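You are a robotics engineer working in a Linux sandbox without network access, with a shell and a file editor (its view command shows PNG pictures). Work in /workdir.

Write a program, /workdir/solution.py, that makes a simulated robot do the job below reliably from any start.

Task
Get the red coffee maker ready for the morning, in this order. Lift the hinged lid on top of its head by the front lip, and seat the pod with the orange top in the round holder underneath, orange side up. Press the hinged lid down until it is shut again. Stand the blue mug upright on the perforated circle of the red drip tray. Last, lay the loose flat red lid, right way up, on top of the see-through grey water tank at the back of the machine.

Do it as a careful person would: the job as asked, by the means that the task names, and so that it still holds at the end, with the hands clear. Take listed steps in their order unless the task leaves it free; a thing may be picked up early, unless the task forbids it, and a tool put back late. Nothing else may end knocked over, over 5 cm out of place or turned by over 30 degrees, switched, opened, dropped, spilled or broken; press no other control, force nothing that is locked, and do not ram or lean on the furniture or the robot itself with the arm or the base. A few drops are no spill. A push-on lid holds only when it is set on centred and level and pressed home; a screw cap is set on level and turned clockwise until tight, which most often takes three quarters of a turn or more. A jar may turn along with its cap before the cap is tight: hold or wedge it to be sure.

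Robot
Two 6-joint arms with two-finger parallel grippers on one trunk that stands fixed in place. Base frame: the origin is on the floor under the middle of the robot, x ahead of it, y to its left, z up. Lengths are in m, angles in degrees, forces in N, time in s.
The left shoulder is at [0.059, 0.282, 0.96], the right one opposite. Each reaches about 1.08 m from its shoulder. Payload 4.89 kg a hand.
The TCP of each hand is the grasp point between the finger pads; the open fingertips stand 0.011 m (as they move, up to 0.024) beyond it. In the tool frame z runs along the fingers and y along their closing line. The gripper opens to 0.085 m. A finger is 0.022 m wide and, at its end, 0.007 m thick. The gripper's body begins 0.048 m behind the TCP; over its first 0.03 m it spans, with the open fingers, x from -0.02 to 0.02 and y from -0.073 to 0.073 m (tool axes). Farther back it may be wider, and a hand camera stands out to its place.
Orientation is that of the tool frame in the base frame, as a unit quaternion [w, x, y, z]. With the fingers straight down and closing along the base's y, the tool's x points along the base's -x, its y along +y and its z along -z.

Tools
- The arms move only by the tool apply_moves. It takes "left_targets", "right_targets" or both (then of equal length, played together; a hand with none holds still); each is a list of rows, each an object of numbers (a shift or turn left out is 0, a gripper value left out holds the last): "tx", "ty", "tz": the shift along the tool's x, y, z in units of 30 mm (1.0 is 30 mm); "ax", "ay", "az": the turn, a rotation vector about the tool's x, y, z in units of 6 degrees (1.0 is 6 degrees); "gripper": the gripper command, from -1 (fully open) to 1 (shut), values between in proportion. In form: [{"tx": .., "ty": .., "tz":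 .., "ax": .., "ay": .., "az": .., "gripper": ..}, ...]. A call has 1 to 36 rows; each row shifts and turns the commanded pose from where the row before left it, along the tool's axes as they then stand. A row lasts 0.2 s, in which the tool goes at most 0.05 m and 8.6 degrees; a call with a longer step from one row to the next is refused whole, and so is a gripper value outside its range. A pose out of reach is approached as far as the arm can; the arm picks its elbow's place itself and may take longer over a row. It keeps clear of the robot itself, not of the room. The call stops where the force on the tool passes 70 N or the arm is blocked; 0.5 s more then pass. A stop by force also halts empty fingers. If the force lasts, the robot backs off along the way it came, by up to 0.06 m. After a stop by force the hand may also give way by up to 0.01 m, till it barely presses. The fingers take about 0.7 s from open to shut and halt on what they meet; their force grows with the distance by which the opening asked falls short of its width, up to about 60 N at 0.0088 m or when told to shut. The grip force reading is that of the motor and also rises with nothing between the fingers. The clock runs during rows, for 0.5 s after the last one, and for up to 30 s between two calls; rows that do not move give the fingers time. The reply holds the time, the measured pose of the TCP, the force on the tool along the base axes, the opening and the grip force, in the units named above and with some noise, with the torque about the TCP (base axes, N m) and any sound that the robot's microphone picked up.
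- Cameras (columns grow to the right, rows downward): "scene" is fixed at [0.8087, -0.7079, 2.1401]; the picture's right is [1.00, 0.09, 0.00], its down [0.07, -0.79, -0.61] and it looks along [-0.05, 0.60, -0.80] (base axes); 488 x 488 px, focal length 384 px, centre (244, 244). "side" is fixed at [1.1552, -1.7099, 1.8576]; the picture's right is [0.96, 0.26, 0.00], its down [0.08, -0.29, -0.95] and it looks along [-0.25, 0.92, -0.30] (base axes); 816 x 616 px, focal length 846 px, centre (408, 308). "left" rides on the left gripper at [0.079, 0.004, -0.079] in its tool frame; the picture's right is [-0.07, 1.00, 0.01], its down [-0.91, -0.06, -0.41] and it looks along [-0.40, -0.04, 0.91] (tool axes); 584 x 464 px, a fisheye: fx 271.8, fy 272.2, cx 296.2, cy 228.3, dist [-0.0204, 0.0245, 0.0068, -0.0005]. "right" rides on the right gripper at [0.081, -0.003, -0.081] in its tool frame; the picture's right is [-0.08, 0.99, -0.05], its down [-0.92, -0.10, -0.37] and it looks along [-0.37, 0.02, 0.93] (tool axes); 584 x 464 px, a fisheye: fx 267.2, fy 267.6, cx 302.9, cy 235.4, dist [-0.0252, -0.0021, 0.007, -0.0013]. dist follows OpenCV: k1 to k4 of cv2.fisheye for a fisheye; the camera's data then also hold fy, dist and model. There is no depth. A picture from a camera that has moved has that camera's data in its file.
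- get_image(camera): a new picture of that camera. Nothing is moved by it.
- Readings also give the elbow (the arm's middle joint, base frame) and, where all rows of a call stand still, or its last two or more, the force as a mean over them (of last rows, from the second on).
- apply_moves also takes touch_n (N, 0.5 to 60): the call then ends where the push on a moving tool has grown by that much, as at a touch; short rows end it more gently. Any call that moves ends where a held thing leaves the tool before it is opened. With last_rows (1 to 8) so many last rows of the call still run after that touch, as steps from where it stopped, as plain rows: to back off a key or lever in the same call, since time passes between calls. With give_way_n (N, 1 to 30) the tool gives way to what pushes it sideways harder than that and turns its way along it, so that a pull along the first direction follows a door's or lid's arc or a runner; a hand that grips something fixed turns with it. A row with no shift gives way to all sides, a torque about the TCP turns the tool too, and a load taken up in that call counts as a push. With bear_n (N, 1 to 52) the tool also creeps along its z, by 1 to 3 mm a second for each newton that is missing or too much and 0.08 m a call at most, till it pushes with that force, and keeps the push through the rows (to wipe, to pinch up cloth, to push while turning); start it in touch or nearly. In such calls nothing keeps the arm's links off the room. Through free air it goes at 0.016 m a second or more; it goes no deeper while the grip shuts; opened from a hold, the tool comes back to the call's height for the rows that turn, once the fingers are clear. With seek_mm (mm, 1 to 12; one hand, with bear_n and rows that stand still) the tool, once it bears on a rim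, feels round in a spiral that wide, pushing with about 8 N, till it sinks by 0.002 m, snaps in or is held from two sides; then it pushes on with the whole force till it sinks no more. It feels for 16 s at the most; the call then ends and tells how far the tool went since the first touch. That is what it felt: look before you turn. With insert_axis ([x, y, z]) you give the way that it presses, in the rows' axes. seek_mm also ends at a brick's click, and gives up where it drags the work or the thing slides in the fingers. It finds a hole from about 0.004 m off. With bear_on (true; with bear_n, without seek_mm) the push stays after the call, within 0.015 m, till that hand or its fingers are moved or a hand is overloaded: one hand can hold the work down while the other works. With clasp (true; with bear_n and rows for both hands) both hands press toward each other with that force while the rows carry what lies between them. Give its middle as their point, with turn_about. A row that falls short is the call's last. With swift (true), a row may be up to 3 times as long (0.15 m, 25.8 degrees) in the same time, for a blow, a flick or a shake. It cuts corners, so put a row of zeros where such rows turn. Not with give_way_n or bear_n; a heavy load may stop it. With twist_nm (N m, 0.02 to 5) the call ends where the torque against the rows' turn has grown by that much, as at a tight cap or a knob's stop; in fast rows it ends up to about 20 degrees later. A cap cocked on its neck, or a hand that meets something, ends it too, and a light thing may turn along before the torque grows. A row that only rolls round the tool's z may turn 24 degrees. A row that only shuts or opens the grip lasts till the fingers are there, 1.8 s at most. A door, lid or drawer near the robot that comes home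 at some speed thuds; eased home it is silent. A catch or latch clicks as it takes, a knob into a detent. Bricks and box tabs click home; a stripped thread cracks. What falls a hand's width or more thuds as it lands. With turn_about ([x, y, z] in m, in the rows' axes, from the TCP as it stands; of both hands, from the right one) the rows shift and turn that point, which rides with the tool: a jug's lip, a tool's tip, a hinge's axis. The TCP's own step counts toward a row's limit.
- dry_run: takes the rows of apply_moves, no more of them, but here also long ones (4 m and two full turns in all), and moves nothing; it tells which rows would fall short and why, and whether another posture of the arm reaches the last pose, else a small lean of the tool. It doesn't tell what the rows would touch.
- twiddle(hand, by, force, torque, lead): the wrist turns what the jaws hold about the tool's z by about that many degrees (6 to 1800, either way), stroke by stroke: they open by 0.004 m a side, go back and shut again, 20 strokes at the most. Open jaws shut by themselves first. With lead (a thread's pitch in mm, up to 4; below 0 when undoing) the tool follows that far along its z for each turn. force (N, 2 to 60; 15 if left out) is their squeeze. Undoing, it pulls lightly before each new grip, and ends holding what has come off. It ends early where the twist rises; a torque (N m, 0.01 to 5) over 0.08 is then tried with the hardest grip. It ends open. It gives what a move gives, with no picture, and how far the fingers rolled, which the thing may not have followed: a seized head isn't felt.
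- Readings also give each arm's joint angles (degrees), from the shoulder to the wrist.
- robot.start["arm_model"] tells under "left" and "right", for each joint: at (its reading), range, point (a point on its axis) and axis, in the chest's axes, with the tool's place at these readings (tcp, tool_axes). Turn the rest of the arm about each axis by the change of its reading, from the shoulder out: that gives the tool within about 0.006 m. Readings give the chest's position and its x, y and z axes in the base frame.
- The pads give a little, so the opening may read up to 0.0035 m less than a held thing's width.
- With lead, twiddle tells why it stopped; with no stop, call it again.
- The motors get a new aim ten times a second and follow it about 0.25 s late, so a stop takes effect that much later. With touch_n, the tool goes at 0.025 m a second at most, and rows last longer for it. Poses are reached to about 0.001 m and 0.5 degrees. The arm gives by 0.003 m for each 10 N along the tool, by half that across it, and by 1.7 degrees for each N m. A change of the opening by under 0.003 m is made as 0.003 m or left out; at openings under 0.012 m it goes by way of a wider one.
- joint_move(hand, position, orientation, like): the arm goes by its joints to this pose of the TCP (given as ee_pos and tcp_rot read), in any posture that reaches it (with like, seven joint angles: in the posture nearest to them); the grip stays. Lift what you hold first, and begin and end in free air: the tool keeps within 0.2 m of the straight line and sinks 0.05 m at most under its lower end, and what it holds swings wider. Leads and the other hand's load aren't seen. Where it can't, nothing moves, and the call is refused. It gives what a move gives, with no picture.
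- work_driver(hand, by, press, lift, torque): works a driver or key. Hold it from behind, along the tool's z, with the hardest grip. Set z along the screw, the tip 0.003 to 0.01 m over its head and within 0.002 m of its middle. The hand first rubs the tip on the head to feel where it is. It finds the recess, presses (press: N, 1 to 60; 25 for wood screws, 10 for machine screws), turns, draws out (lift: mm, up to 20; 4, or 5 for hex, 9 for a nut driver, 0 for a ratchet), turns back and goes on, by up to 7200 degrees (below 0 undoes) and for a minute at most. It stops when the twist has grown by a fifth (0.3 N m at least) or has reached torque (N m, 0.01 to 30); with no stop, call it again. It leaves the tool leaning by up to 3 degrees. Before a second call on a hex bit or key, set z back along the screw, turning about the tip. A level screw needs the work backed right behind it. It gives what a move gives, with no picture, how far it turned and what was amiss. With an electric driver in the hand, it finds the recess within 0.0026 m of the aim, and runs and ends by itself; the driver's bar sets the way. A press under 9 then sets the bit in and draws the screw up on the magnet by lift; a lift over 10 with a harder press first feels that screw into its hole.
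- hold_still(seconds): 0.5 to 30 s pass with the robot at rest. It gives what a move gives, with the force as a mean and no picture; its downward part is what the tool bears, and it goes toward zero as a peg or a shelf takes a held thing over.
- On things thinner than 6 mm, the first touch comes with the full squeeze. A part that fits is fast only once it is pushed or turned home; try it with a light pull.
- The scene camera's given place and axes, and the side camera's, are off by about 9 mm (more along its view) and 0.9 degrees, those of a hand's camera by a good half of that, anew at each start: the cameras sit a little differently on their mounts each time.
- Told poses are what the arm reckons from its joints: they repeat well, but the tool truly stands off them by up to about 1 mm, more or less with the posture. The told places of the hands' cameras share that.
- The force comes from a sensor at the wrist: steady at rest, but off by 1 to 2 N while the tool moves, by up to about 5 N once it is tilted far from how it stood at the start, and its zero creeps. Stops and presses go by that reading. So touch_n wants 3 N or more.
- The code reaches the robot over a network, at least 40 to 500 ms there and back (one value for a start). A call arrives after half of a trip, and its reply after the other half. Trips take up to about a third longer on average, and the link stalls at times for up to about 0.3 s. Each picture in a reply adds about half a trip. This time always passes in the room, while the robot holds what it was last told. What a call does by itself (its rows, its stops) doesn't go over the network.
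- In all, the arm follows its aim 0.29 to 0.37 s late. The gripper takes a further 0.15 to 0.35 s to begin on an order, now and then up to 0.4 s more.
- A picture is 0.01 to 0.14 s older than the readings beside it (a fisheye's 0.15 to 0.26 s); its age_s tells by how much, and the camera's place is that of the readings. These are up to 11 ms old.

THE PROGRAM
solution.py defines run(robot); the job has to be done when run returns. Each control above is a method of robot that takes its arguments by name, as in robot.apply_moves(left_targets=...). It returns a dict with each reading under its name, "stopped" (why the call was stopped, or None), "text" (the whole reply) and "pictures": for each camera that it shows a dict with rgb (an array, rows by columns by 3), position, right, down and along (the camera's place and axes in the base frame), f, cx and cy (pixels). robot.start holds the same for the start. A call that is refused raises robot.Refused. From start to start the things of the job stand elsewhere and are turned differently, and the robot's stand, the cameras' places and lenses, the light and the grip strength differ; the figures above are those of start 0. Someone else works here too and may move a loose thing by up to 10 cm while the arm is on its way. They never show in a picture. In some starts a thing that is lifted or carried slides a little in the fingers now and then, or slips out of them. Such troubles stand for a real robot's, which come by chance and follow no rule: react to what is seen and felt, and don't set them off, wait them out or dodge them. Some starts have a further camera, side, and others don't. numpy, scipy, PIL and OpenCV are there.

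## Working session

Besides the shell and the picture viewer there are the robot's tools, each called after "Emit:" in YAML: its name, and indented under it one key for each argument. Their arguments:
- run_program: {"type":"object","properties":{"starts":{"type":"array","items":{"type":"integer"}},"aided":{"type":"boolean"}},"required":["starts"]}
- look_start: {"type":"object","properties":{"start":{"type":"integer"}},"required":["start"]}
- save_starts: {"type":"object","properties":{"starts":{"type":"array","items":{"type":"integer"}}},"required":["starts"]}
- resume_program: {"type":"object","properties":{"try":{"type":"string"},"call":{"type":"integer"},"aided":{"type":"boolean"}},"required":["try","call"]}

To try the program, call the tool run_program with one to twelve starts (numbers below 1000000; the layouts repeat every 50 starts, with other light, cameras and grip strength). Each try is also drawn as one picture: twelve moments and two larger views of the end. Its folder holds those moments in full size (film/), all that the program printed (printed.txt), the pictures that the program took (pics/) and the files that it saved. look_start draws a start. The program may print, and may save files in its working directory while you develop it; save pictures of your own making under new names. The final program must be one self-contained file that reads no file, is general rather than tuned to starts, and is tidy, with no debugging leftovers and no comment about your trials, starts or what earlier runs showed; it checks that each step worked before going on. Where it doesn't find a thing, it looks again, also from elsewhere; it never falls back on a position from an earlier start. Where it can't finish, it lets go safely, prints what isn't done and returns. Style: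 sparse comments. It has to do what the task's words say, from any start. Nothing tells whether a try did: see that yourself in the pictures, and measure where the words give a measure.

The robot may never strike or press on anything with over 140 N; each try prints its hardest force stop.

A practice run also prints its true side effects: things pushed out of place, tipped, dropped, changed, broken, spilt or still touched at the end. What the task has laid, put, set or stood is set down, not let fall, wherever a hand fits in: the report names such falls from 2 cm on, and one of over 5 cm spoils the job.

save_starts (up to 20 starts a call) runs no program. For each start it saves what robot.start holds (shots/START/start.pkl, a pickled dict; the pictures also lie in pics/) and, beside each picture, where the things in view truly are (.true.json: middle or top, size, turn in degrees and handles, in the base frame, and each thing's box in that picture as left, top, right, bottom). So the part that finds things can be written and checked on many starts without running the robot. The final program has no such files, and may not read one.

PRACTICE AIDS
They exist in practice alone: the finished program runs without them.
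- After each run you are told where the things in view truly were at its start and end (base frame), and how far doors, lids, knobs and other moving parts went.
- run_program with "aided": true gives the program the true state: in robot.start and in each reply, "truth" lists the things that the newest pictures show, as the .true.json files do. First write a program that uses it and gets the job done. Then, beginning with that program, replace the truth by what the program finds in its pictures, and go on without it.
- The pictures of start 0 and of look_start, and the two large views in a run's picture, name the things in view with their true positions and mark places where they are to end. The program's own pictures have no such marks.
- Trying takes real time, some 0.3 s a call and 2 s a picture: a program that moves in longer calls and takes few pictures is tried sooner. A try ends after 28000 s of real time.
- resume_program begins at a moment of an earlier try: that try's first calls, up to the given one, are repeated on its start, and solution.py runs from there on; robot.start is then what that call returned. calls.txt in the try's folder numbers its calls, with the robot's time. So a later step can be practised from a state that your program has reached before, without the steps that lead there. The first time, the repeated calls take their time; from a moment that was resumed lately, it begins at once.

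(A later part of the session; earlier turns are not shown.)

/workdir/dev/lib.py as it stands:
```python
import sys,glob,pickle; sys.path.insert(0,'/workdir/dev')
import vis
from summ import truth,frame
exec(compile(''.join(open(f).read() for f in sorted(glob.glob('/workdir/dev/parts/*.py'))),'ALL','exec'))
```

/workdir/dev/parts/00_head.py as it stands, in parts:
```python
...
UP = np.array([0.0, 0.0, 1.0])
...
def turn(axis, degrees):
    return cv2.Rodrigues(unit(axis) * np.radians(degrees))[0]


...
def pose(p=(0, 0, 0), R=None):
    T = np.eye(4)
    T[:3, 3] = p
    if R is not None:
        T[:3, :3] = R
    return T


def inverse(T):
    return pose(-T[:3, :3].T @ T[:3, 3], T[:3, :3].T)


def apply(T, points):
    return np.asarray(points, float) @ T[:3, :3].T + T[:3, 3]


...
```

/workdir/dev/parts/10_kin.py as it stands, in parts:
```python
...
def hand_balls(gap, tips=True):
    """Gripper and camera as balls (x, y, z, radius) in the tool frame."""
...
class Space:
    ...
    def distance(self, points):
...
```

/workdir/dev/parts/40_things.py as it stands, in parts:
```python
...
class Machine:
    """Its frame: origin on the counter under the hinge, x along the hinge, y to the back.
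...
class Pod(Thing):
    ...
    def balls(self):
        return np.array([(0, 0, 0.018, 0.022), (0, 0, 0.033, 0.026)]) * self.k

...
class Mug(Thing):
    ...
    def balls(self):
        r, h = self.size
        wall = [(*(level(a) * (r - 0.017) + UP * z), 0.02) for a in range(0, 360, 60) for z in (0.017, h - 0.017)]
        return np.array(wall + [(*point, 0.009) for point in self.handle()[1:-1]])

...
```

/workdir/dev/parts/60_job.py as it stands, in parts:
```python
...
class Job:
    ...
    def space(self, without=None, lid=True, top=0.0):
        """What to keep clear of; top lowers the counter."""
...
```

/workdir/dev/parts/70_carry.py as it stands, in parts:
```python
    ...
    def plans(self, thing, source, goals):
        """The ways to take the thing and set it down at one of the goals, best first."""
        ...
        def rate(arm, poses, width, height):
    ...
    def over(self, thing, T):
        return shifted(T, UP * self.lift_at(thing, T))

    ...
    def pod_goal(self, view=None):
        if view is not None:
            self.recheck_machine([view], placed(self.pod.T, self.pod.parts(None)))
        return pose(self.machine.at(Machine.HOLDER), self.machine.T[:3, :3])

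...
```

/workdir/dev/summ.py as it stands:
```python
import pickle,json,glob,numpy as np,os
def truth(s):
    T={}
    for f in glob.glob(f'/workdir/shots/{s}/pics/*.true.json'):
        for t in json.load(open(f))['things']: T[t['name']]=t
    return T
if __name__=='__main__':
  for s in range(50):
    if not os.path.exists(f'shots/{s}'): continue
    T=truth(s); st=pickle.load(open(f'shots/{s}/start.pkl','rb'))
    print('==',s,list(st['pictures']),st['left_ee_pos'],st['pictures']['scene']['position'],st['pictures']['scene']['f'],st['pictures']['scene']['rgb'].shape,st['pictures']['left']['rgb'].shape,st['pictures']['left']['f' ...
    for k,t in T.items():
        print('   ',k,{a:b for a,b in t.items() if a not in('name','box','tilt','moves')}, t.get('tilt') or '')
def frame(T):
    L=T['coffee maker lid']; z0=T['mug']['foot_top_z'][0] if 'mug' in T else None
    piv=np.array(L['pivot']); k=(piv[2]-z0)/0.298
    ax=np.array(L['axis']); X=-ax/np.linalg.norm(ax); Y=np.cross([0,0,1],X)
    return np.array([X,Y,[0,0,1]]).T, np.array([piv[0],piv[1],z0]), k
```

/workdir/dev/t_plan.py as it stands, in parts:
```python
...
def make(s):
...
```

```bash
cd /workdir/dev; cat parts/40_things.py parts/50_find.py
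```

```text
# ---------------------------------------------------------------- the machine and the loose things

class Machine:
    """Its frame: origin on the counter under the hinge, x along the hinge, y to the back.

    Lengths here are proportions, to be multiplied by the scale that the pictures give.
    """

    HINGE = np.array([0.0, 0.0, 0.298])
    BAR = np.array([0.0, -0.124, 0.3503])
    BAR_RADIUS = 0.0061
    LIP = np.array([0.0, -0.124, 0.313])
    RECESS, RECESS_RADIUS = np.array([-0.019, -0.094, 0.3048]), 0.03  # the rounded corner under the lip
    HOLDER = np.array([0.0, -0.076, 0.2572])
    HOLDER_RIM = 0.2966
    TANK_TOP = np.array([0.0215, 0.1024, 0.2713])
    FIXED = [slab(-0.0643, 0.108, -0.0303, 0.063, ((0, 0.012), (0.004, 0.004), (0.012, 0), (0.263, 0),
                                                   (0.2715, 0.004), (0.2753, 0.012)), 0.021, 0.021),
             slab(-0.0513, 0.0513, -0.1266, -0.02, ((0.1854, 0), (0.2728, 0)), 0.031, 0),
             slab(-0.049, 0.049, -0.124, 0.0, ((0.27, 0), (0.2966, 0)), 0.03, 0)]
    BOW = np.array([(0.0476, -0.0202, 0.3218), (0.0436, -0.0942, 0.3432), (0.0271, -0.1238, 0.35),
                    (-0.0271, -0.1238, 0.35), (-0.0436, -0.0942, 0.3432), (-0.0476, -0.0202, 0.3218)])
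    LID = [block((-0.049, -0.1, 0.2966), (0.049, 0.0, 0.313)),
           slab(-0.049, 0.049, -0.124, 0.0, ((0.313, 0), (0.3264, 0)), 0.03, 0),
           *(np.vstack([a + 0.0061 * BALL, b + 0.0061 * BALL]) for a, b in zip(BOW, BOW[1:]))]
    TANK = slab(-0.081, 0.081, -0.0355, 0.0355, ((-0.2713, 0), (0, 0)), 0.017, 0.017)

    def __init__(self, values):
        self.values = np.array(values, float)
        self.counter, self.yaw, self.scale, self.angle = self.values[2:]
        self.T = pose(self.values[:3], turn(UP, self.yaw))
        self.along_counter = self.T @ pose(R=turn(UP, 25.0))

    def at(self, point):
        return apply(self.T, np.array(point) * self.scale)

    def lid_frame(self, angle):
        hinge = self.HINGE * self.scale
        return self.T @ pose(hinge, turn((-1, 0, 0), angle)) @ pose(-hinge)

    def parts(self):
        return placed(self.T, self.FIXED, self.scale) + placed(self.lid_frame(self.angle), self.LID, self.scale)

    def bulk(self):
        """All that is red, in few parts."""
        parts = self.parts()
        return [parts[0], np.vstack(parts[1:3]), np.vstack(parts[3:5]),
                self.at(self.TANK * (1, 1, -0.21) + self.TANK_TOP * (1, 1, 0))]

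    def tank(self):
        return [self.at(self.TANK + self.TANK_TOP)]

    def on_counter(self, points, margin=0.0):
        u, v, _ = (apply(inverse(self.along_counter), points) / self.scale).T
        return np.all((u > margin - 0.34) & (u < 0.4) & (v > -1.35) & (v < 0.6))

    def add_to(self, space, lid, top):
        k = self.scale
        space.add(self.T, (-0.065, -0.034, 0), (0.108, 0.141, 0.276), 0.016, k)
        space.add(self.T, (-0.052, -0.127, 0.185), (0.052, 0.02, 0.297), 0.03, k)
        if lid:
            for back, top in ((0.0, 0.327), (-0.025, 0.34), (-0.06, 0.356)):
                space.add(self.lid_frame(self.angle), (-0.051, -0.129, 0.297), (0.051, back, top), 0.012, k)
        # Its surroundings, with room to spare: paper roll, counter, wall, wall cupboard, tap, crockery.
        space.add(self.T, (-0.08, 0.21, 0), (0.15, 0.44, 0.36), 0.1, k)
        for low, high in (((-0.33, -2, -1.2), (1, 2, top)), ((-2, 0.62, -1), (2, 2, 2)), ((0.12, 0.25, 0.45), (2, 2, 2)),
                          ((0.12, -0.3, 0), (0.5, -0.17, 0.52)), ((-0.01, -1.4, 0), (0.6, -0.625, 0.11))):
            space.add(self.along_counter, low, high, 0.0, k)


class Tray:
    """Its numbers: x, y, yaw, half length, half width, height."""

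    SHAPE = slab(-0.082, 0.082, -0.055, 0.055, ((0, 0.0012), (1, 0)), 0.034, 0.006) / (0.082, 0.055, 1)

    def __init__(self, machine, values=None):
        if values is None:
            values = [*machine.at((0.019, -0.113, 0))[:2], machine.yaw, *np.array([0.082, 0.055, 0.035]) * machine.scale]
        self.values = np.array(values, float)
        self.size = self.values[3:]
        self.T = pose((*self.values[:2], machine.counter), turn(UP, self.values[2]))

    def parts(self):
        return [apply(self.T, self.SHAPE * self.size)]

    def circle(self):
        return apply(self.T, self.size * (-0.254, 0.045, 1.03))

    def add_to(self, space):
        space.add(self.T, self.size * (-1, -1, 0), self.size, 0.006)


class Thing:
    """A loose thing. Its frame has the origin in the middle of its foot and z up when it stands."""

    size = size_spread = np.zeros(0)
    least_share = 0.55
    drop, squeeze, safe_slide = 0.0, FULL_GAP, 0.0045
    offsets = ((0, -0.003), (0, 0.003), (-0.003, 0), (0.003, 0), (0, -0.0055), (0, 0.0055), (0, 0.0001))

    def __init__(self, scale):
        self.k = scale
        self.T = self.held = self.first_hold = None  # the last two are poses in the tool frame

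    def has_slid(self):
        return np.linalg.norm((self.held @ inverse(self.first_hold))[:3, 3]) > self.safe_slide

    def sits_at(self, goal):
        x, y, z = apply(inverse(goal) @ self.T, UP * self.seen_at) - UP * self.seen_at
        return (np.array([np.hypot(x, y), abs(z), lean_of(self.T)]) < self.tolerance).all()

    def shows_well(self, view):
        """A flat top seen edge-on tells little."""
        return unit(view.told[:3, 3] - apply(self.T, UP * self.seen_at)) @ self.T[:3, 2] > 0.42

    def outlines(self):
        """(colour, function from the size to convex parts)."""
        return [(self.colour, self.parts)]

    def terms(self, views, state, cover=()):
        """Terms for a Fit whose numbers give the pose and size through state."""
        def shape_for(parts):
            def shape(values):
                T, size = state(values)
                return placed(T, parts(size))
            return shape

        shapes = [(colour, shape_for(parts)) for colour, parts in self.outlines()]
        return [(view, colour, shape, hidden) for view in views for hidden in [view.hidden(cover)]
                for colour, shape in shapes]


def grasp_at(R, contact, behind_tip, width, cost):
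    """A grasp that has the contact point that far behind the fingertips."""
    return Grasp(pose(contact + R[:, 2] * (behind_tip - tip_reach(width)), R), width, cost)


class Pod(Thing):
    name, colour = "pod", "orange"
    yaws = symmetry = range(0, 360, 15)
    stopover_yaws = (0,)
    rise, drop, squeeze = 0.055, 0.012, 0.004
    sights, tolerance = ((15, 32),), (0.008, 0.004, 10.0)
    play = (0.002, 0.0008, 0.004, 5.0, 8.0, 5.0)

    def __init__(self, scale):
        super().__init__(scale)
        self.width, self.height = 0.049 * scale, 0.046 * scale
        self.seen_at, self.extent = self.height, (self.width, self.width)

    def parts(self, size):
        return [lathe((self.height, self.width / 2))]

    def balls(self):
        return np.array([(0, 0, 0.018, 0.022), (0, 0, 0.033, 0.026)]) * self.k

    def add_to(self, space):
        space.add(self.T, (-0.025, -0.025, 0), (0.025, 0.025, 0.046), 0.025, self.k)

    def grasps(self):
        return [grasp_at(tool_axes(azimuth, tilt, roll), UP * self.height, 0.016, self.width, 0.03 * tilt + (roll == 0))
                for azimuth in range(0, 360, 15) for tilt in (15, 25, 35, 45, 55) for roll in (0, 180)]


class Mug(Thing):
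    """Its handle points along x; its size is radius and height."""

    name, colour = "mug", "blue"
    least_share = 0.28
    yaws, symmetry, stopover_yaws = range(-195, 16, 10), (0,), range(0, 360, 45)
    rise, offsets, safe_slide = 0.014, (), 0.008
    sights, tolerance = ((20, 15),), (0.012, 0.007, 6.0)
    play = (0.0015, 0.001, 0.003, 3.0, 6.0, 3.0)
    WALL = 0.011

    def __init__(self, scale):
        super().__init__(scale)
        self.size, self.size_spread = np.array([0.0407, 0.0995]) * scale, np.array([0.002, 0.005])
        self.seen_at, self.extent = 0.055 * scale, (0.12 * scale, 0.09 * scale)

    @property
    def height(self):
        return self.size[1]

    def parts(self, size):
        r, h = size
        return [lathe((0, r - 0.0046), (0.002, r - 0.002), (0.006, r - 0.0006), (h - 0.002, r), (h, r - 0.002))]

    def outlines(self):
        return [("blue", self.parts), ("not blue", lambda size: [lathe((size[1] - 0.001, size[0] - 0.0007))])]

    def handle(self, angles=(-100, -67, -33, 0, 33, 67, 100)):
        (r, h), a = self.size, np.radians(angles)
        return np.stack([r + self.k * (0.006 + 0.029 * np.cos(a)), 0 * a, h * (0.55 + 0.3 * np.sin(a))], -1)

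    def balls(self):
        r, h = self.size
        wall = [(*(level(a) * (r - 0.017) + UP * z), 0.02) for a in range(0, 360, 60) for z in (0.017, h - 0.017)]
        return np.array(wall + [(*point, 0.009) for point in self.handle()[1:-1]])

    def add_to(self, space):
        r, h = self.size
        space.add(self.T, (-r, -r, 0), (r, r, h), r)
        space.add(self.T, (0, -0.01, 0), (r + 0.04, 0.01, h))

    def grasps(self):
        """On the handle, or on the rim with one finger inside and the tool leaning along the wall."""
        r, h = self.size
        out = [grasp_at(tool_axes(180, tilt, 180), self.handle(100 - tilt), 0.015, 0.0125, 0.5 + abs(tilt - 55) / 20)
               for tilt in (45, 55, 65, 75)]
        for place in range(45, 316, 15):
            for way in (-90, 90):
                for tilt in (20, 35, 42, 49, 56):
                    slope = np.tan(np.radians(tilt))
                    depth = min(0.012, 0.0105 / slope)
                    contact = level(place) * (r - self.WALL / 2) + level(place + way) * 0.004 * slope + UP * (h - depth)
                    out.append(grasp_at(tool_axes(place + way, tilt), contact, 0.01, self.WALL, 0.05 * tilt))
        return out


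class TankLid(Thing):
    name, colour = "tank lid", "red"
    play = (0.0012, 0.0008, 0.004, 2.0, 8.0, 2.0)
    yaws = symmetry = (0, 180)
    stopover_yaws = range(0, 180, 15)
    rise, safe_slide = 0.02, 0.003
    sights, tolerance = ((-30, 12), (-10, 35)), (0.009, 0.003, 2.0)
    SKIRT, PLATE = 0.0065, 0.0105

    def __init__(self, scale):
        super().__init__(scale)
        self.height = 0.022 * scale
        self.seen_at, self.extent = 0.009 * scale, (0.166 * scale, 0.073 * scale)
        self.plate = slab(-0.0828, 0.0828, -0.0363, 0.0363, ((self.SKIRT, 0), (self.PLATE, 0.0005)), 0.019, 0.019) * scale

    def parts(self, size):
        return [self.plate]

    def balls(self):
        return np.array([(x, y, 0.008, 0.012) for x in np.linspace(-0.072, 0.072, 6) for y in (-0.026, 0.026)]) * self.k

    def add_to(self, space):
        space.add(self.T, (-0.083, -0.037, 0), (0.083, 0.037, 0.02), 0.019, self.k)

    def grasps(self):
        """On the tab, the fingers' lowest corner on the middle of the plate."""
        out = []
        for azimuth, width, cost in ((0, 0.008, 0), (180, 0.008, 0), (90, 0.04, 1.5), (270, 0.04, 1.5)):
            for tilt in (0, 12, 24, 34, 42, 50, 57, 64):
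                s, c = np.sin(np.radians(tilt)), np.cos(np.radians(tilt))
                tip = UP * (self.PLATE * self.k + 0.011 * s) + level(azimuth) * 0.011 * c * min(1.0, tilt / 40)
                out += [grasp_at(tool_axes(azimuth, tilt, roll), tip, 0.0, width * self.k, cost + tilt * (0.03 if roll else 0.1))
                        for roll in (0, 180) if roll or tilt < 30]
        return out


# ---------------------------------------------------------------- finding things in pictures

def blobs(mask, least):
    """The pixels (column, row) of each patch, largest first."""
    count, labels, stats, _ = cv2.connectedComponentsWithStats(mask.astype(np.uint8))
    order = [i for i in 1 + np.argsort(-stats[1:, 4]) if stats[i, 4] >= least]
    return [np.argwhere(labels == i)[:, ::-1] for i in order[:25]]


def agreement(view, parts, colour, hidden):
    """Pixels of the parts that have the colour, less those that don't."""
    shown = view.paint(parts) > hidden
    return float((2 * view.mask(colour)[shown] - 1).sum())


def guess_machine(view):
    """The machine as one view shows it; its distance rests on its usual size."""
    red = cv2.morphologyEx(view.mask("red"), cv2.MORPH_OPEN, np.ones((3, 3), np.uint8))
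    red = cv2.morphologyEx(red, cv2.MORPH_CLOSE, np.ones((9, 9), np.uint8))
    eye, best = view.camera()[:3, 3], (0.0, None)
    for pixels in blobs(red, 900)[:3]:
        target = np.zeros_like(red, bool)
        target[pixels[:, 1], pixels[:, 0]] = True
        ray = view.rays(pixels.mean(0))
        for yaw in range(-180, 180, 12):
            middle = eye + ray * 0.25 * view.focal[0] / np.sqrt(len(pixels))
            for _ in range(3):
                machine = Machine([*(middle - 0.17 * UP), yaw, 0.98, 0.0])
                drawn = view.paint(machine.parts()[:5] + Tray(machine).parts())
                m = cv2.moments(drawn, True)
                if not m["m00"]:
                    break
                off = (ray - view.rays([m["m10"] / m["m00"], m["m01"] / m["m00"]])) * np.linalg.norm(middle - eye)
                middle = eye + (middle + off - eye) * np.sqrt(m["m00"] / len(pixels))
            score = (target & (drawn > 0)).sum() / (target | (drawn > 0)).sum()
            if score > best[0] and 0.55 < machine.counter < 1.3:
                best = score, machine
    return best[1] if best[0] > 0.6 else None


def pixel_area(view, point):
    return (np.linalg.norm(view.told[:3, 3] - point) / view.focal[0]) ** 2


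def descend(misfit, steps, evaluations):
    """The change, of about the size of these steps, that makes the misfit least."""
    simplex = np.vstack([np.zeros(len(steps)), np.diag(steps)])
    return minimize(misfit, simplex[0], method="Nelder-Mead", options={"initial_simplex": simplex, "maxfev": evaluations}).x


def place_machine(machine, views, sight=None):
    """Moves a rough guess to where it covers most red and least else, first along the sight it came from."""
    hidden = [view.hidden() for view in views]
    areas = [pixel_area(view, machine.at((0, 0, 0.15))) for view in views]

    def misfit(values):
        m = Machine([*values, machine.angle])
        parts = m.bulk() + Tray(m).parts()
        return 0.3 * (m.scale - 0.98) ** 2 - sum(a * agreement(v, parts, "red", h) for v, h, a in zip(views, hidden, areas))

    best = machine.values[:5]
    if sight is not None:
        eye = sight.camera()[:3, 3]
        best = min((np.array([*(eye + (best[:3] - eye) * far), machine.yaw, k])
                    for far in np.arange(0.74, 1.2, 0.02) for k in (0.91, 0.98, 1.05)), key=misfit)
    for size in (1.0, -0.4):
        best = best + descend(lambda change: misfit(best + change), size * np.array([0.03, 0.03, 0.03, 8, 0.04]), 80)
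    return Machine([*best, machine.angle])


def aim_camera(view, machine):
    """Turns a fixed camera's mount until its picture agrees with the measured machine."""
    parts, hidden = machine.bulk() + Tray(machine).parts(), view.hidden()

    def misfit(angles):
        view.mount[3:5] = angles
        return -agreement(view, parts, "red", hidden)

    view.mount[3:5] = descend(misfit, [1.0, 1.0], 40)


def find_lid_angle(machine, views):
    """The machine with its hinged lid as the views show it."""
    options = [Machine([*machine.values[:5], angle]) for angle in range(0, 85, 4)]
    hidden = [view.hidden(machine.parts()[:3] + Tray(machine).parts()) for view in views]
    return max(options, key=lambda m: sum(agreement(v, m.parts()[3:], "red", h) for v, h in zip(views, hidden)))


def fit_machine(machine, tray, views, spread, reaches, cameras=(), cover=()):
    def shape(values):
        return Machine(values).parts()

    def behind_tank(view):
        tank = cv2.erode(view.paint([machine.at(Machine.TANK * (1.08, 1.05, -0.24) + Machine.TANK_TOP * (1, 1, 0))]), None)
        return np.maximum(view.hidden(tray.parts() + list(cover)), cv2.dilate(tank, None, iterations=3))

    fit = Fit([(view, "red", shape, behind_tank(view)) for view in views], machine.values, spread, reaches, cameras)
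    return Machine(fit.values), fit


def fit_tray(machine, tray, views, search=False):
    def shape(values):
        return Tray(machine, values).parts()

    terms = [(view, "red", shape, view.hidden(machine.parts() + machine.tank())) for view in views]
    values = tray.values
    if search:
        def misfit(change):
            parts = shape(tray.values + np.concatenate([change, np.zeros(3)]))
            return -sum(agreement(view, parts, "red", hidden) for view, _, _, hidden in terms)

        values = values + np.concatenate([descend(misfit, [0.025, 0.025, 15.0], 70), np.zeros(3)])
    fit = Fit(terms, values, [0.01, 0.01, 6.0] + [0.004 if search else 0.0003] * 3, (10, 7, 5, 3, 3))
    return Tray(machine, fit.values), fit


def fit_standing(thing, T, views, cover, reaches, resize=True):
    """Refines a thing's place and turn. The height may give a little in the fit, but is then kept."""
    def state(v):
        return pose(T[:3, 3] + v[:3], turn(UP, v[3]) @ T[:3, :3]), v[4:]

    spread = [0.02, 0.02, 0.0005, 15.0, *thing.size_spread * (1.0 if resize else 0.02)]
    fit = Fit(thing.terms(views, state, cover), [0, 0, 0, 0, *thing.size], spread, reaches)
    fit.T, fit.size = state(fit.values)
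    fit.T[2, 3] = T[2, 3]
    return fit


def fit_pose(thing, T, views, cover, about, play, reaches=(25, 18, 12, 8, 5, 4, 3)):
    """Refines a thing's whole pose; play is how far it may shift and turn in the frame about."""
    def state(v):
        return about @ pose(v[:3], cv2.Rodrigues(np.radians(v[3:]))[0]) @ inverse(about) @ T, thing.size

    fit = Fit(thing.terms(views, state, cover), np.zeros(6), play, reaches)
    fit.T = state(fit.values)[0]
    return fit


def find_thing(thing, view, machine, tray):
    """The best fit of the thing, standing on the counter, to a patch of its colour."""
    cover = machine.parts() + machine.tank() + tray.parts() if thing.colour == "red" else []
    mask = cv2.morphologyEx(view.mask(thing.colour), cv2.MORPH_CLOSE, np.ones((3, 3), np.uint8))
    eye, fits = view.camera()[:3, 3], []
    for pixels in blobs(mask * (view.hidden(cover) < 0.5), 25):
        points = view.on_plane(pixels, machine.counter + thing.seen_at)[:, :2]
        middle, sides, angle = cv2.minAreaRect((points * 1000).astype(np.float32))
        place = np.array([*np.array(middle) / 1000, machine.counter])
        ratio = np.sort(sides)[::-1] / 1000 / thing.extent
        if not machine.on_counter(place) or ratio.min() < 0.4 or ratio.max() > 1.9:
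            continue
        reach = np.clip(0.3 * thing.extent[1] * view.focal[0] / np.linalg.norm(place - eye), 4, 30)
        T = pose(place, turn(UP, angle + 90 * (sides[1] > sides[0])))
        fit = fit_standing(thing, T, [view], cover, np.geomspace(reach, 2.5, 7), resize=view.tcp is not None)
        if fit.share > thing.least_share and fit.count > 12:
            fits.append(fit)
    return max(fits, key=lambda fit: fit.share * np.sqrt(fit.count), default=None)


def hints(thing, view, machine, tray):
    """Places on the counter where the view shows some of the thing's colour."""
    cover = machine.parts() + machine.tank() + tray.parts() if thing.colour == "red" else []
    mask = view.mask(thing.colour) * (cv2.dilate(view.hidden(cover), None, iterations=4) < 0.5)
    patches = [view.on_plane(pixels, machine.counter + thing.seen_at) for pixels in blobs(mask, 14)]
    return [p.mean(0) for p in patches if machine.on_counter(p.mean(0)) and np.ptp(p, axis=0).max() < 1.8 * thing.extent[0]]


def turn_to_handle(mug, T, views):
    """The mug's pose turned about its axis to where the views show the handle."""
    hidden = [view.hidden(placed(T, mug.parts(mug.size))) for view in views]
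    bow = mug.handle()
    handle = [np.vstack([a + block((-4, -6, -4), (4, 6, 4)) / 1000, b + block((-4, -6, -4), (4, 6, 4)) / 1000])
              for a, b in zip(bow, bow[1:])]
    weights = [pixel_area(view, T[:3, 3]) for view in views]
    return max((T @ pose(R=turn(UP, yaw)) for yaw in range(0, 360, 3)),
               key=lambda U: sum(w * agreement(v, placed(U, handle), "blue", h) for v, h, w in zip(views, hidden, weights)))
```

```bash
cd /workdir/dev; cat parts/60_job.py; cat x_dbg.py; cat t_plan.py; cat build.sh
```

```text
# ---------------------------------------------------------------- the job

def shortfall(value, wanted):
    """0 at or above the wanted value, rising to 1 at zero."""
    return np.clip(1 - value / wanted, 0, None) ** 2


def backed(T, distance):
    return T @ pose((0, 0, -distance))


class Job:
    def __init__(self, robot):
        self.robot = robot
        self.reply = dict(robot.start)
        self.mounts = {name: np.zeros(6) for name in robot.start["pictures"]}
        self.arms = {side: Arm(side, self) for side in SIDES}
        self.machine = self.tray = self.main = self.plan = None
        self.things = []
        self.caution, self.clicks = 0.0, 0

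    def call(self, control, **arguments):
        try:
            reply = getattr(self.robot, control)(**arguments)
        except self.robot.Refused as refusal:
            raise Trouble(f"{control} was refused: {refusal}") from refusal
        self.reply.update(reply)
        self.clicks += "click" in reply["text"]
        return reply

    def space(self, without=None, lid=True, top=0.0):
        """What to keep clear of; top lowers the counter."""
        space = Space()
        chest = pose(self.reply["chest position"])
        space.add(chest, (-0.2, -0.6, -1.0), (0.2, 0.6, -0.14))
        space.add(chest, (-0.2, -0.1, -1.0), (0.1, 0.1, 0.75))
        space.extra = self.caution
        if self.machine is not None:
            self.machine.add_to(space, lid, top)
            self.tray.add_to(space)
        for thing in self.things:
            if thing is not without and thing.T is not None:
                thing.add_to(space)
        return space

    def park(self, arm):
        if np.abs(arm.joints[1:5] - REST[1:5]).max() > 3:
            options = np.array([(swing, *REST[1:]) for swing in (-10, -25, 5, -40)])
            clear = arm.clearance(options, self.space(), alone=True)
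            arm.travel(options[np.argmax(np.minimum(clear, 0.06))], self.space())

    def nearest_arms(self, point):
        return sorted(self.arms.values(), key=lambda arm: np.linalg.norm(arm.kin.base - point))

    # ------------------------------------------------------------ looking

    def picture(self, name):
        picture = self.call("get_image", camera=name)["pictures"][name]
        balls = []
        for arm in self.arms.values():
            centres, radii = arm.kin.balls(arm.joints, hand_balls(arm.gap))
            balls += list(np.column_stack([centres[0], radii + 0.005])[:ARM_BALLS + 3 if arm.side == name else None])
        arm = self.arms.get(name)
        return View(name, picture, self.mounts[name], arm and arm.tcp, arm and arm.gap, balls)

    def viewpoint(self, arm, target, azimuth, elevation, distance, margin=0.035, unlike=()):
        """(cost, joint angles) for the reachable view of the target that is nearest to the wanted one."""
        wanted = level(azimuth) * np.cos(np.radians(elevation)) + UP * np.sin(np.radians(elevation))
        rolls = np.array([pose(R=turn(UP, roll) @ turn((1, 0, 0), -11)) for roll in range(0, 360, 30)]) @ inverse(arm.eye)
        poses, costs = [], []
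        for a in azimuth + np.array([0, -15, 15, -32, 32, -55, 55]):
            for e in np.clip(elevation + np.array([0, -12, 12, -26]), 0, 85):
                R = tool_axes(a + 180, 90 - e)
                for factor in (1.0, 0.85, 1.25, 1.6):
                    poses.append(pose(target - R[:, 2] * distance * factor, R) @ rolls)
                    costs += [np.linalg.norm(R[:, 2] + wanted) * 3 + abs(np.log(factor)) * 4] * len(rolls)
        poses = np.vstack(poses)
        clear, q = arm.rate(poses, self.space(), hand_balls(FULL_GAP))
        costs = costs + np.abs(q - arm.joints).max(1) / 150 + shortfall(arm.kin.slack(q), 12)
        for view in unlike:
            costs += np.clip(poses[:, :3, 0] @ view.tcp[:3, 0], 0, 1) * 1.2
        costs[clear < margin] = np.inf
        return costs.min(), q[np.argmin(costs)]

    def look(self, arm, target, azimuth, elevation, distance, **options):
        """A picture of the target from about that direction, or None if the arm can't get there."""
        cost, q = self.viewpoint(arm, target, azimuth, elevation, distance, **options)
        if not np.isfinite(cost):
            return None
        self.park(arm.other)
        arm.travel(q, self.space(), gap=FULL_GAP)
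        return self.picture(arm.side)

    def look_from_base(self, target, elevation, distance, swing=0.0, arms=None, **options):
        for arm in arms or self.nearest_arms(target):
            view = self.look(arm, target, heading(arm.kin.base - target) + swing, elevation, distance, **options)
            if view is not None:
                return view
        return None

    def first_sight(self):
        for _ in range(2):
            for name in ("scene", "side", *SIDES):
                if name in self.mounts:
                    view = self.picture(name)
                    machine = guess_machine(view)
                    if machine is not None:
                        return machine, view
            for arm in self.arms.values():
                self.park(arm)
        raise Trouble("no camera shows the coffee maker")

    def survey(self):
        """Measures the machine and the tray, and with them how the cameras truly sit."""
        rough = [self.picture(side) for side in SIDES]
        for view in rough:
            view.mount[:] = mount_from_fingers(view)
        expected = {name: mount.copy() for name, mount in self.mounts.items()}
        machine, first = self.first_sight()
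        machine, views, middle = place_machine(machine, rough + [first], first), [], (0.02, -0.02, 0.17)
        self.main = arm = self.nearest_arms(machine.at(middle))[0]
        for swing, elevation in ((-10, 30), (45, 35), (-20, 10), (5, 58), (55, 15)):
            self.machine, self.tray = machine, Tray(machine)
            self.caution = (0.06, 0.035, 0.02)[min(len(views), 2)]
            view = self.look_from_base(machine.at(middle), elevation, 0.32 + 3 * self.caution, swing, [arm], unlike=views[-2:])
            views += [view] if view else []
            if len(views) <= 2:
                machine = place_machine(machine, views + rough + [first] * (len(views) < 2))
            if len(views) == 2:
                machine = find_lid_angle(machine, views)
        if len(views) < 2:
            raise Trouble("no hand can get a view of the coffee maker")
        machine = find_lid_angle(place_machine(machine, views), views)
        aim_camera(first, machine)
        views, tray = views + rough + [first], Tray(machine)
        for reaches in ((16, 12, 9, 7, 5), (8, 5, 4, 3, 2.5, 2.5)):
            machine, fit = fit_machine(machine, tray, views, [0.03, 0.03, 0.03, 8.0, 0.04, 5.0], reaches, expected)
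            tray, _ = fit_tray(machine, Tray(machine), views, search=True)
        self.machine, self.tray = machine, tray
        self.note("survey", fit)
        if fit.share < 0.35:
            raise Trouble("the pictures don't fit the coffee maker's shape")
        self.caution = 0.0
        self.things = self.pod, self.mug, self.tank_lid = [kind(machine.scale) for kind in (Pod, Mug, TankLid)]
        for thing in self.things:
            fits = [fit for view in views if (fit := find_thing(thing, view, machine, tray))]
            if fits:
                thing.T = max(fits, key=lambda fit: fit.count).T

    def recheck_machine(self, views, cover=(), lid_moved=False):
        """It stands loose, so its place is measured anew."""
        if lid_moved:
            self.machine = find_lid_angle(self.machine, views)
        for reaches, spread in (((7, 5, 3, 2.5), 0.001), ((35, 25, 18, 12, 8, 5, 3, 2.5), 0.02)):
            spreads = [spread, spread, 1e-5, 400 * spread, 1e-5, 4.0]
            machine, fit = fit_machine(self.machine, self.tray, views, spreads, reaches, cover=cover)
            if fit.share > 0.45:
                self.machine = machine
                self.note("recheck", fit)
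                return
        self.note("recheck failed", fit)

    def recheck_tray(self):
        views = [self.look_from_base(self.tray.circle(), 35, 0.3, swing, [self.main]) for swing in (0, 35)]
        tray, fit = fit_tray(self.machine, self.tray, [*filter(None, views), self.picture("scene")], search=True)
        self.note("tray", fit, (tray.circle() - self.tray.circle()) * 1000)
        if fit.share > 0.35:
            self.tray = tray

    def check_lid(self):
        """The hinged lid's angle."""
        target = self.machine.at((0, -0.04, 0.28))
        view = self.look(self.main, target, self.machine.yaw - 155, 12, 0.3)
        self.recheck_machine([self.picture("scene"), view or self.picture(self.main.side)], lid_moved=True)
        return self.machine.angle

    def notice_moves(self, view, but):
        for thing in self.things[self.things.index(but) + 1:]:
            fit = find_thing(thing, view, self.machine, self.tray)
            if fit and (thing.T is None or apart(fit.T, thing.T)[0] > 0.025 and fit.share > 1.4 * thing.least_share):
                self.note("NOTICED", thing.name, fit, (thing, fit.T))
                thing.T = fit.T

    def likely_places(self, thing):
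        for name in ("scene", *SIDES):
            view = self.picture(name)
            self.notice_moves(view, thing)
            fit = find_thing(thing, view, self.machine, self.tray)
            if fit:
                yield fit.T[:3, 3]
            if name == "scene" and thing.T is not None:
                yield thing.T[:3, 3]
            yield from hints(thing, view, self.machine, self.tray)[:2]
        for v in (-0.35, -0.65, -0.95, -0.1, 0.2):
            yield apply(self.machine.along_counter, np.array([-0.12, v, 0]) * self.machine.scale)

    def locate(self, thing):
        """Finds the thing on the counter and measures it from close by."""
        for tries, place in enumerate(self.likely_places(thing)):
            swing = (0, 35, -35)[tries % 3]
            for _ in range(2):
                target = np.array([*place[:2], self.machine.counter + thing.seen_at])
                view = self.look_from_base(target, 48, 0.29, swing)
                fit = view and find_thing(thing, view, self.machine, self.tray)
                if not fit:
                    break
                thing.T, moved, place = fit.T, np.linalg.norm((fit.T[:3, 3] - place)[:2]), fit.T[:3, 3]
                if moved < 0.08:
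                    break
            if fit:
                if thing is self.mug:
                    views = [view] + [self.look_from_base(target, elevation, 0.28, swing + 35, [self.arms[view.name]]) or view
                                      for elevation in (25, 78)]
                    fit = fit_standing(thing, fit.T, views[:2], [], (9, 6, 4, 3, 2.5))
                    thing.size = fit.size
                    thing.T = turn_to_handle(thing, fit.T, views + [self.picture("scene")])
                self.note("located", fit, thing)
                return
        thing.T = None
        raise Trouble(f"the {thing.name} is nowhere to be seen")

    # ------------------------------------------------------------ the hinged lid

    def best_course(self, courses, gap):
        """Of the courses (cost, lid angles, tool poses), the poses that the arm follows with most ease."""
        m, arm, best = self.machine, self.main, (np.inf, None)
        space, hand, lid = self.space(lid=False), hand_balls(gap, tips=False), Space()
        lid.add(np.eye(4), (-0.049, -0.124, 0.297), (0.049, 0.0, 0.345), 0.025, m.scale)
        for cost, angles, poses in courses:
            clear, q = arm.rate([backed(poses[0], 0.05), *poses, backed(poses[-1], 0.05)], space, hand)
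            if clear.min() < 0.004 or np.abs(np.diff(q, axis=0)).max() > 50:
                continue
            off_lid = min((lid.distance(apply(inverse(m.lid_frame(angle)) @ T, hand[:5, :3])) - hand[:5, 3]).min()
                          for angle, T in zip(angles, poses))
            cost += 2 * shortfall(arm.kin.slack(q).min(), 12) + 2 * shortfall(min(off_lid, clear.min()), 0.02)
            if off_lid > 0.004 and cost < best[0]:
                best = cost, poses
        if best[1] is None:
            raise Trouble("the hinged lid is out of reach")
        self.note("course", best[0])
        return best[1]

    def sweeps(self, point, contact, rolls, angles, pitches):
        """Courses that keep a point of the fingers on a point of the lid while it turns.

        The tool comes in from the front left and is pitched about the hinge's direction;
        pitches holds (first, last, cost) options. contact gives the finger point from the tool's axes.
        """
        m = self.machine
        places = [apply(m.lid_frame(angle), point * m.scale) for angle in angles]
        for azimuth, roll, (first, last, cost) in product(range(20, 101, 10), rolls, pitches):
            R = tool_axes(azimuth, 90, roll)
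            poses = [pose(place, m.T[:3, :3] @ turn((-1, 0, 0), pitch) @ R) @ pose(-contact(R))
                     for place, pitch in zip(places, np.linspace(first, last, len(angles)))]
            yield cost + abs(azimuth - 70) / 30, angles, poses

    def reach_in(self, poses, gap):
        """Brings the fingers to the lid; tells whether they got there."""
        arm = self.main
        self.park(arm.other)
        arm.travel(backed(poses[0], 0.05), self.space(), gap=gap)
        arm.follow([backed(poses[0], 0.01)], 0.025, touch_n=5)
        arm.follow(poses, 0.008, touch_n=5)
        self.note("in", arm.force, apart(arm.tcp, poses[-1]))
        return apart(arm.tcp, poses[-1])[0] < 0.004

    def lift_lip(self, higher):
        """Slips one finger under the lip, twists it to free the catch (a pull would tip the machine) and lifts."""
        m, gap, twist = self.machine, 0.08, 45.0
        first = m.angle * (m.angle > 1.5)
        angles = [first, first, *np.linspace(first, 41, 9)]
        stages = [(0.003, 0.0005, 0), (0.011, 0.002, 0)] + [(0.011, 0.002, twist)] * 9

        def course(azimuth, roll):
            R = tool_axes(azimuth, 90, roll)
            edge = (m.RECESS - m.RECESS_RADIUS * R[:, 2]) * m.scale + UP * higher
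            lower_tip = pose((0, -np.sign(R[2, 1]) * (gap / 2 + 0.0035), tip_reach(gap)))
            poses = [m.lid_frame(angle) @ pose(edge + depth * R[:, 2] + up * UP, R @ turn(UP, -twisted)) @ inverse(lower_tip)
                     for angle, (depth, up, twisted) in zip(angles, stages)]
            return abs(azimuth - 52) / 10, angles, poses

        poses = self.best_course((course(*way) for way in product((42, 47, 52, 57), (-90, 90))), gap)
        if self.reach_in(poses[:2], gap):
            fingertip = apply(poses[1], (0, -np.sign(poses[1][2, 1]) * (gap / 2 + 0.0035), 0))
            about = pose(fingertip, poses[1][:3, :3])
            self.main.follow([about @ pose(R=turn(UP, -part)) @ inverse(about) @ poses[1]
                              for part in np.linspace(0, twist, 16)], 0.02, 12)
            self.note("twisted", self.main.force)
            self.main.follow(poses[3:], 0.02, touch_n=10)
            self.note("swept", self.main.force, apart(self.main.tcp, poses[-1]))

    def raise_lid(self):
        """Pushes the half open lid on from below its lip."""
        def on_tips(R):
            return np.array([0.009 * R[1, 0] / max(abs(R[1, 0]), 0.2), -0.002 * np.sign(R[2, 1]), tip_reach(0)])

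        pitches = [(pitch, pitch, abs(pitch - 10) / 20) for pitch in (10, 0, -10)]
        angles = np.linspace(self.machine.angle - 4, 76, 9)
        poses = self.best_course(self.sweeps(Machine.LIP, on_tips, (-90, 90), angles, pitches), 0)
        if self.reach_in(poses[:1], 0):
            self.main.follow(poses[1:], 0.025, touch_n=8)

    def open_lid(self):
        for higher in (0, 0.0015, -0.0015, 0.003, -0.003, 0, 0):
            if self.machine.angle > 69:
                return
            if self.machine.angle < 25:
                self.lift_lip(higher)
            else:
                self.raise_lid()
            self.main.follow([backed(self.main.tcp, 0.05)], 0.06)
            self.check_lid()
        raise Trouble("the hinged lid does not open")

    def shut_lid(self):
        """Leads the lid down with the side of the shut fingers and presses until the catch takes."""
        def on_side(R):
            return np.array([-np.sign(R[2, 0]) * (0.011 + Machine.BAR_RADIUS * self.machine.scale), 0, tip_reach(0) - 0.015])

        arm = self.main
        for step in (0.002, 0.004, 0.007):
            m, clicks = self.machine, self.clicks
            pitches = [(max(m.angle + lead, 5), 5, (27 - lead) / 25) for lead in (22, 7, -8, -23, -35)]
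            poses = self.best_course(self.sweeps(m.BAR, on_side, (0, 180), np.linspace(m.angle + 7, 5, 14), pitches), 0)
            stopped = not self.reach_in(poses[:1], 0) or arm.follow(poses[1:], 0.025, touch_n=12)
            pushed = np.zeros(3)
            while not stopped and self.clicks == clicks and pushed[2] > -0.06:
                shift = arm.force * (1e-4, 1e-4, 0) * (arm.force[2] > 15) - UP * step
                stopped = arm.follow([shifted(arm.tcp, shift)])
                pushed += shift
            self.note("pressed", arm.force, pushed * 1000, (arm.tcp[:3, 3] - poses[-1][:3, 3]) * 1000)
            if not stopped:  # the arm has given way, so its aim lies deeper than it reads
                arm.follow([shifted(arm.tcp, -pushed)], 0.03)
            self.note("eased", arm.force)
            arm.follow([shifted(arm.tcp, UP * 0.014), backed(shifted(arm.tcp, UP * 0.017), 0.05)], 0.05)
            if self.check_lid() < (0.8 if self.clicks == clicks else 2.0):
                return
        raise Trouble("the hinged lid does not stay shut")

import pickle, time, traceback
np.set_printoptions(precision=4,suppress=True,linewidth=200)
NAMES={'pod':'mild coffee pod','mug':'mug','tank lid':'water tank lid'}
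class DJob(Job):
    def __init__(self,robot):
        self.truth={}; self.shots=[]; self.ncall=0; self.logf=open('log.txt','w'); self.take(robot.start); self.events=[]
        super().__init__(robot)
    def take(self,r):
        t=r.get('truth') or []
        if isinstance(t,dict): t=t.get('things',[])
        seen=set()
        for x in t:
            if x['name'] in seen: continue
            if x['name']=='mug' and 'mug' in self.truth and np.abs(np.sort(x['size'])-np.sort(self.mugsize)).max()>0.0015 and x['tilt']==0 and np.linalg.norm(np.array(x['centre'])-self.truth['mug']['centre'])>0.1: continue
            if x['name']=='mug' and 'mug' not in self.truth: self.mugsize=x['size']
            seen.add(x['name']); self.truth[x['name']]=x
    def call(self,control,**kw):
        self.ncall+=1
        r=super().call(control,**kw); self.take(r)
        for l in r['text'].split('\n'):
            if any(w in l for w in ('sound','click','thud','heard')): self.note('SOUND',l)
        if 'out of reach' in r['text']: self.note('REACH',[l for l in r['text'].split('\n') if 'out of reach' in l][0])
        if r.get('stopped') and 'as much as was asked' not in r['stopped']: self.note('STOP',r['stopped'])
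        return r
    def picture(self,name):
        v=super().picture(name); v.index=len(self.shots)
        self.shots.append(dict(name=name,picture=self.reply['pictures'][name],tcp=v.tcp,gap=v.gap,arms=v.arms,truth=dict(self.truth),call=self.ncall,
            machine=None if self.machine is None else self.machine.values,tray=None if self.tray is None else self.tray.values,things=[(t.T,t.size) for t in self.things]))
        return v
    def err(self,th,T):
        t=self.truth.get(NAMES[th.name])
        if t is None or T is None: return f'{th.name} at {np.round(T[:3,3],3)} lean {lean_of(T):.0f} {th.size}' if T is not None else ''
        c=apply(T,(0.02*th.k if th.name=='mug' else 0,0,th.height/2)); dy=wrap(heading(T[:,0])-t['yaw'])
        return f"{th.name} err {np.round((c-t['centre'])*1000,1)} yaw {0 if th.name=='pod' else wrap(2*dy)/2 if th.name!='mug' else dy:.1f} lean {lean_of(T):.1f}/{t['tilt']}"+(f" size {np.round((th.size*(2,1)-t['size'][1:])*1000,1)}" if th.name=='mug' else '')
    def note(self,what,*a):
        out=[]
        for x in a:
            if isinstance(x,Fit): out.append(f'fit {x.share:.2f}/{x.count}')
            elif isinstance(x,Arm):
                th=a[-1][0]; t=self.truth.get(NAMES[th.name])
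                if t:
                    c=apply(inverse(x.tcp),t['centre'])
                    if self.lastnote=='gripped': self.c0=c
                    out.append(f'SLID {np.linalg.norm(c-self.c0)*1000:.1f}' if np.linalg.norm(c-self.c0)>0.0025 else '')
            elif isinstance(x,Thing): out.append(self.err(x,x.T))
            elif isinstance(x,tuple) and len(x) and isinstance(x[0],Thing): out.append(self.err(*x))
            elif isinstance(x,str): out.append('TOUCH' if 'as much as was asked' in x else x[:160])
            elif x is None or isinstance(x,(bool,np.bool_)): out.append(str(x))
            else: out.append(' '.join(str(np.round(np.array(x,float),4 if np.abs(x).min()<0.1 and np.size(x)<3 else 1)).split()))
        if what in ('survey','recheck','recheck failed'):
            m=self.machine; L=self.truth.get('coffee maker lid')
            out.append(f'angle {m.angle:.1f}')
            if L: out.append(f"/{L['now']} err {np.round((m.at(m.HINGE)-L['pivot'])*1000,1)} yaw {wrap(m.yaw-heading(-np.array(L['axis']))):.1f}")
            elif what!='survey': out.append(f'moved {np.round((m.values-self.m0)[[0,1,3]]*(1000,1000,1),1)}')
            if what=='survey':
                self.m0=m.values
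                if L: out.append(f"z0 {(m.counter-self.truth['mug']['foot_top_z'][0])*1000:.1f} circle {np.round((self.tray.circle()-self.truth['drip tray']['top'])*1000,1)}")
                else: out.append(str(m.values))
        self.lastnote=what
        print(f"[{self.ncall} p{len(self.shots)-1} {self.reply['t']:.0f}s]",what,*out,file=self.logf,flush=True)

def run(robot):
    job=DJob(robot)
    try:
        job.work()
    except Exception:
        print(traceback.format_exc()[-90:]); print(traceback.format_exc()[-700:],file=job.logf,flush=True)
    T=job.truth
    if T:
        try:
            mug=T['mug']; c=np.array(mug['centre'])-level(mug['yaw'])*(job.mugsize[0]-job.mugsize[1])/2
            d=lambda a,b: round(float(np.hypot(*(np.array(a)-b)[:2])*1000),1)
            job.note('FINAL',f"lid {T['coffee maker lid']['now']} mug {d(c,T['drip tray']['top'])}/{mug['tilt']} tank {d(T['water tank lid']['centre'],T['coffee maker water tank']['centre'])}/{T['water tank lid']['tilt']} yaw {wrap(job.machine.yaw-job.m0[3]):.1f}")
        except Exception as e: job.note('FINAL',repr(e))
    pickle.dump(dict(shots=job.shots,mounts=job.mounts),open('shots.pkl','wb'))
from lib import *
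import time,sys
from multiprocessing import Pool
cv2.setNumThreads(1)
class R_: pass
class Done(Exception): pass
def make(s):
    r=R_(); r.start=pickle.load(open(f'/workdir/shots/{s}/start.pkl','rb')); t=truth(s); R,o,k=frame(t)
    import json
    t['mug']=[x for f in sorted(glob.glob(f'/workdir/shots/{s}/pics/*scene.true.json')) for x in json.load(open(f))['things'] if x['name']=='mug'][0]
    job=Job(r); job.notes=[]; job.note=lambda *a: job.notes.append(a)
    m=job.machine=Machine([*o,heading(R[:,0]),k,0]); job.main=job.nearest_arms(m.at((0.02,-0.02,0.17)))[0]
    tr=Tray(m); tr=Tray(m,[*tr.values[:2],t['drip tray']['yaw'],*tr.size]); v=tr.values.copy(); v[:2]+=(t['drip tray']['top']-tr.circle())[:2]; job.tray=Tray(m,v)
    job.things=job.pod,job.mug,job.tank_lid=[kind(k) for kind in (Pod,Mug,TankLid)]
    for th,n in zip(job.things,('mild coffee pod','mug','water tank lid')):
        x=t[n]; th.T=pose((*x['centre'][:2],o[2]),turn(UP,x['yaw']))
        if n=='mug': th.size=np.array([x['size'][1]/2,x['size'][2]]); th.T=th.T@pose((-(x['size'][0]-x['size'][1])/2,0,0))
    for side in SIDES: job.reply[side+'_joint angles']=np.insert(REST,2,0)
    return job
def one(s):
    job=make(s); out=[f'{s}:']; m=job.machine
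    def stop(*a): raise Done
    job.reach_in=stop
    for a,f in ((0,lambda:job.lift_lip(0)),(41,job.raise_lid),(75.5,job.shut_lid)):
        if 'l' not in what: break
        job.machine=Machine([*m.values[:5],a])
        try: f()
        except Done: out.append(f'{job.notes[-1][1]:.1f}')
        except Trouble: out.append('NONE')
    for c,th,a,goal,rise in (('p',job.pod,75.5,job.pod_goal,0.055),('m',job.mug,0,job.mug_goal,0.014),('t',job.tank_lid,0,job.tank_goal,0.02)):
        if c in what:
            job.machine=Machine([*m.values[:5],a]); t0=time.time()
            goals=[goal(None)@pose(R=turn(UP,y)) for y in th.yaws]
            p=job.plan_transfer(th,th.T,goals); via=''
            if p is None or p.cost>LIM[c]:
                so=job.plan_stopover(th,goals,p.cost-2 if p else 99); via=f'({p.cost:.1f})' if p else ''
                if so: p=job.plan_transfer(th,so.goal,goals); via+='via '
            if p:
                T=shifted(p.goal,UP*rise)@p.grasp.T; cl,q=p.arm.rate([T],job.space(without=th),hand_balls(p.grasp.width,False))
                out.append(f"| {via}{p.arm.side[0]} {p.cost:.1f} t{180-lean_of(p.grasp.T):.0f} w{p.grasp.width*1000:.0f} c{cl[0]*1000:.0f}"+(f" {time.time()-t0:.0f}s" if time.time()-t0>4 else ''))
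            else: out.append('| NONE')
        th.T=None
    return ' '.join(out)
LIM=dict(p=5.5,m=5.5,t=5.5)
if __name__=='__main__':
    what=sys.argv[1]
    with Pool(2) as p: print('\n'.join(p.map(one,list(map(int,sys.argv[2:])) or range(50))))
#!/bin/bash
# usage: build.sh file...   (concatenates into solution.py)
cd /workdir/dev; cat "$@" > /workdir/solution.py; python3 -m py_compile /workdir/solution.py
```

```bash
cd /workdir/dev; cat lib.py | head -30; cat > t_dbg1.py <<'E'
import t_plan
from t_plan import *
job=make(1); m=job.machine
job.machine=Machine([*m.values[:5],75.5])
th=job.pod
goals=[job.pod_goal()@pose(R=turn(UP,y)) for y in th.yaws]
pl=job.plans(th,th.T,goals); print(len(pl))
if pl:
    p=pl[0]; held=inverse(p.grasp.T)
    for T in (job.over(th,th.T),job.over(th,p.goal)):
        b=th.balls(); c=apply(T,b[:,:3])
        print(p.arm.rate([T@p.grasp.T],job.space(without=th),hand_balls(p.grasp.width,False))[0], job.space(without=th,top=-0.03).distance(c)-b[:,3])
E
python3 t_dbg1.py; diff parts_bak1/70_carry.py parts/70_carry.py | head -80
```

```text
import sys,glob,pickle; sys.path.insert(0,'/workdir/dev')
import vis
from summ import truth,frame
exec(compile(''.join(open(f).read() for f in sorted(glob.glob('/workdir/dev/parts/*.py'))),'ALL','exec'))
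0
4,6c4,6
<         """Tool poses that take the held thing from start to end, low over the counter for as long as may be."""
<         arm, space, balls = plan.arm, self.space(without=thing), thing.balls()
<         hand = np.vstack([hand_balls(plan.grasp.width), np.column_stack([apply(held, balls[:, :3]), balls[:, 3]])])
---
>         """Stretches of the held thing's poses from start to end, low over the counter for as long as may be."""
>         arm, hand, balls = plan.arm, hand_balls(plan.grasp.width, tips=False), thing.balls()
>         space, roomier = self.space(without=thing), self.space(without=thing, top=-0.03)
11c11
<         def tool_poses(line):
---
>         def poses(line):
15c15
<             return T @ inverse(held)
---
>             return T
18c18,20
<             return arm.rate(tool_poses(line), space, hand)[0]
---
>             T = poses(line)
>             centres = balls[:, :3] @ T[:, :3, :3].transpose(0, 2, 1) + T[:, None, :3, 3]
>             return np.minimum(arm.rate(T @ inverse(held), space, hand)[0], (roomier.distance(centres) - balls[:, 3]).min(1))
21,22c23,24
<         if clearance(np.array([first, last])).min() < -0.004:
<             return None
---
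>         if (clearance(np.array([first, last])) < (-0.02, -0.004)).any():
>             return []
24,30c26,33
<         if end[2, 3] - start[2, 3] > 0.1:
<             outward = unit((arm.kin.base - end[:3, 3]) * (1, 1, 0))
<             for distance in (11, 16, 22):
<                 high = last + np.concatenate([outward * distance, np.zeros(3)])
<                 low = np.concatenate([high[:2], first[2:3], high[3:]])
<                 if clearance(line_between(low, high)).min() > 0.028:
<                     stops = [first, low, high, last]
---
>         if abs(last[2] - first[2]) > 10:
>             bottom, top = sorted(stops, key=lambda stop: stop[2])
>             outward = unit((arm.kin.base - top[:3] / 100) * (1, 1, 0))
>             for distance in (0, 11, 14, 17, 22):
>                 high = top + np.concatenate([outward * distance, np.zeros(3)])
>                 low = np.concatenate([high[:2], bottom[2:3], high[3:]])
>                 if clearance(line_between(low, high)).min() > 0.024:
>                     stops[1:1] = (low, high) if top is last else (high, low)
34c37
<         corners = [first]
---
>         stretches = []
36,40c39,44
<             path = find_path(clearance, a, b, lower, upper, 0.025)
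<             if path is None:
<                 return None
<             corners += path[1:]
<         return list(tool_poses(np.vstack([line_between(a, b)[1:] for a, b in zip(corners, corners[1:])])))
---
>             corners = find_path(clearance, a, b, lower, upper, 0.022)
>             if corners is None:
>                 return []
>             line = np.vstack([line_between(c, d)[1:] for c, d in zip(corners, corners[1:])])
>             stretches += np.array_split(poses(line), len(line) // 8 + 1)
>         return stretches
72,73c76
<             ends = [shifted(T, UP * self.lift_at(thing, T)) for T in (source, plan.goal)]
<             if self.carry_path(plan, thing, inverse(plan.grasp.T), *ends):
---
>             if self.carry_path(plan, thing, inverse(plan.grasp.T), self.over(thing, source), self.over(thing, plan.goal)):
76a80,86
>     def free_spots(self, thing, spots):
>         """Those of the poses on the counter where the thing has room."""
>         space, balls = self.space(without=thing), thing.balls()
>         outline = np.vstack([ball[:3] * (1, 1, 0) + CIRCLE[::3] * ball[3] + UP * 0.025 for ball in balls])
>         return [spot for spot in spots if self.machine.on_counter(apply(spot, outline), 0.04)
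>                 and space.distance(apply(spot, outline)).min() > 0.024]
> 
79,85c89,91
<         m, space, spots = self.machine, self.space(without=thing), []
<         for u in (-0.2, -0.12, -0.04):
<             for v in (-0.3, -0.4, -0.5):
<                 place = apply(m.along_counter, np.array([u, v, 0]) * m.scale)
```

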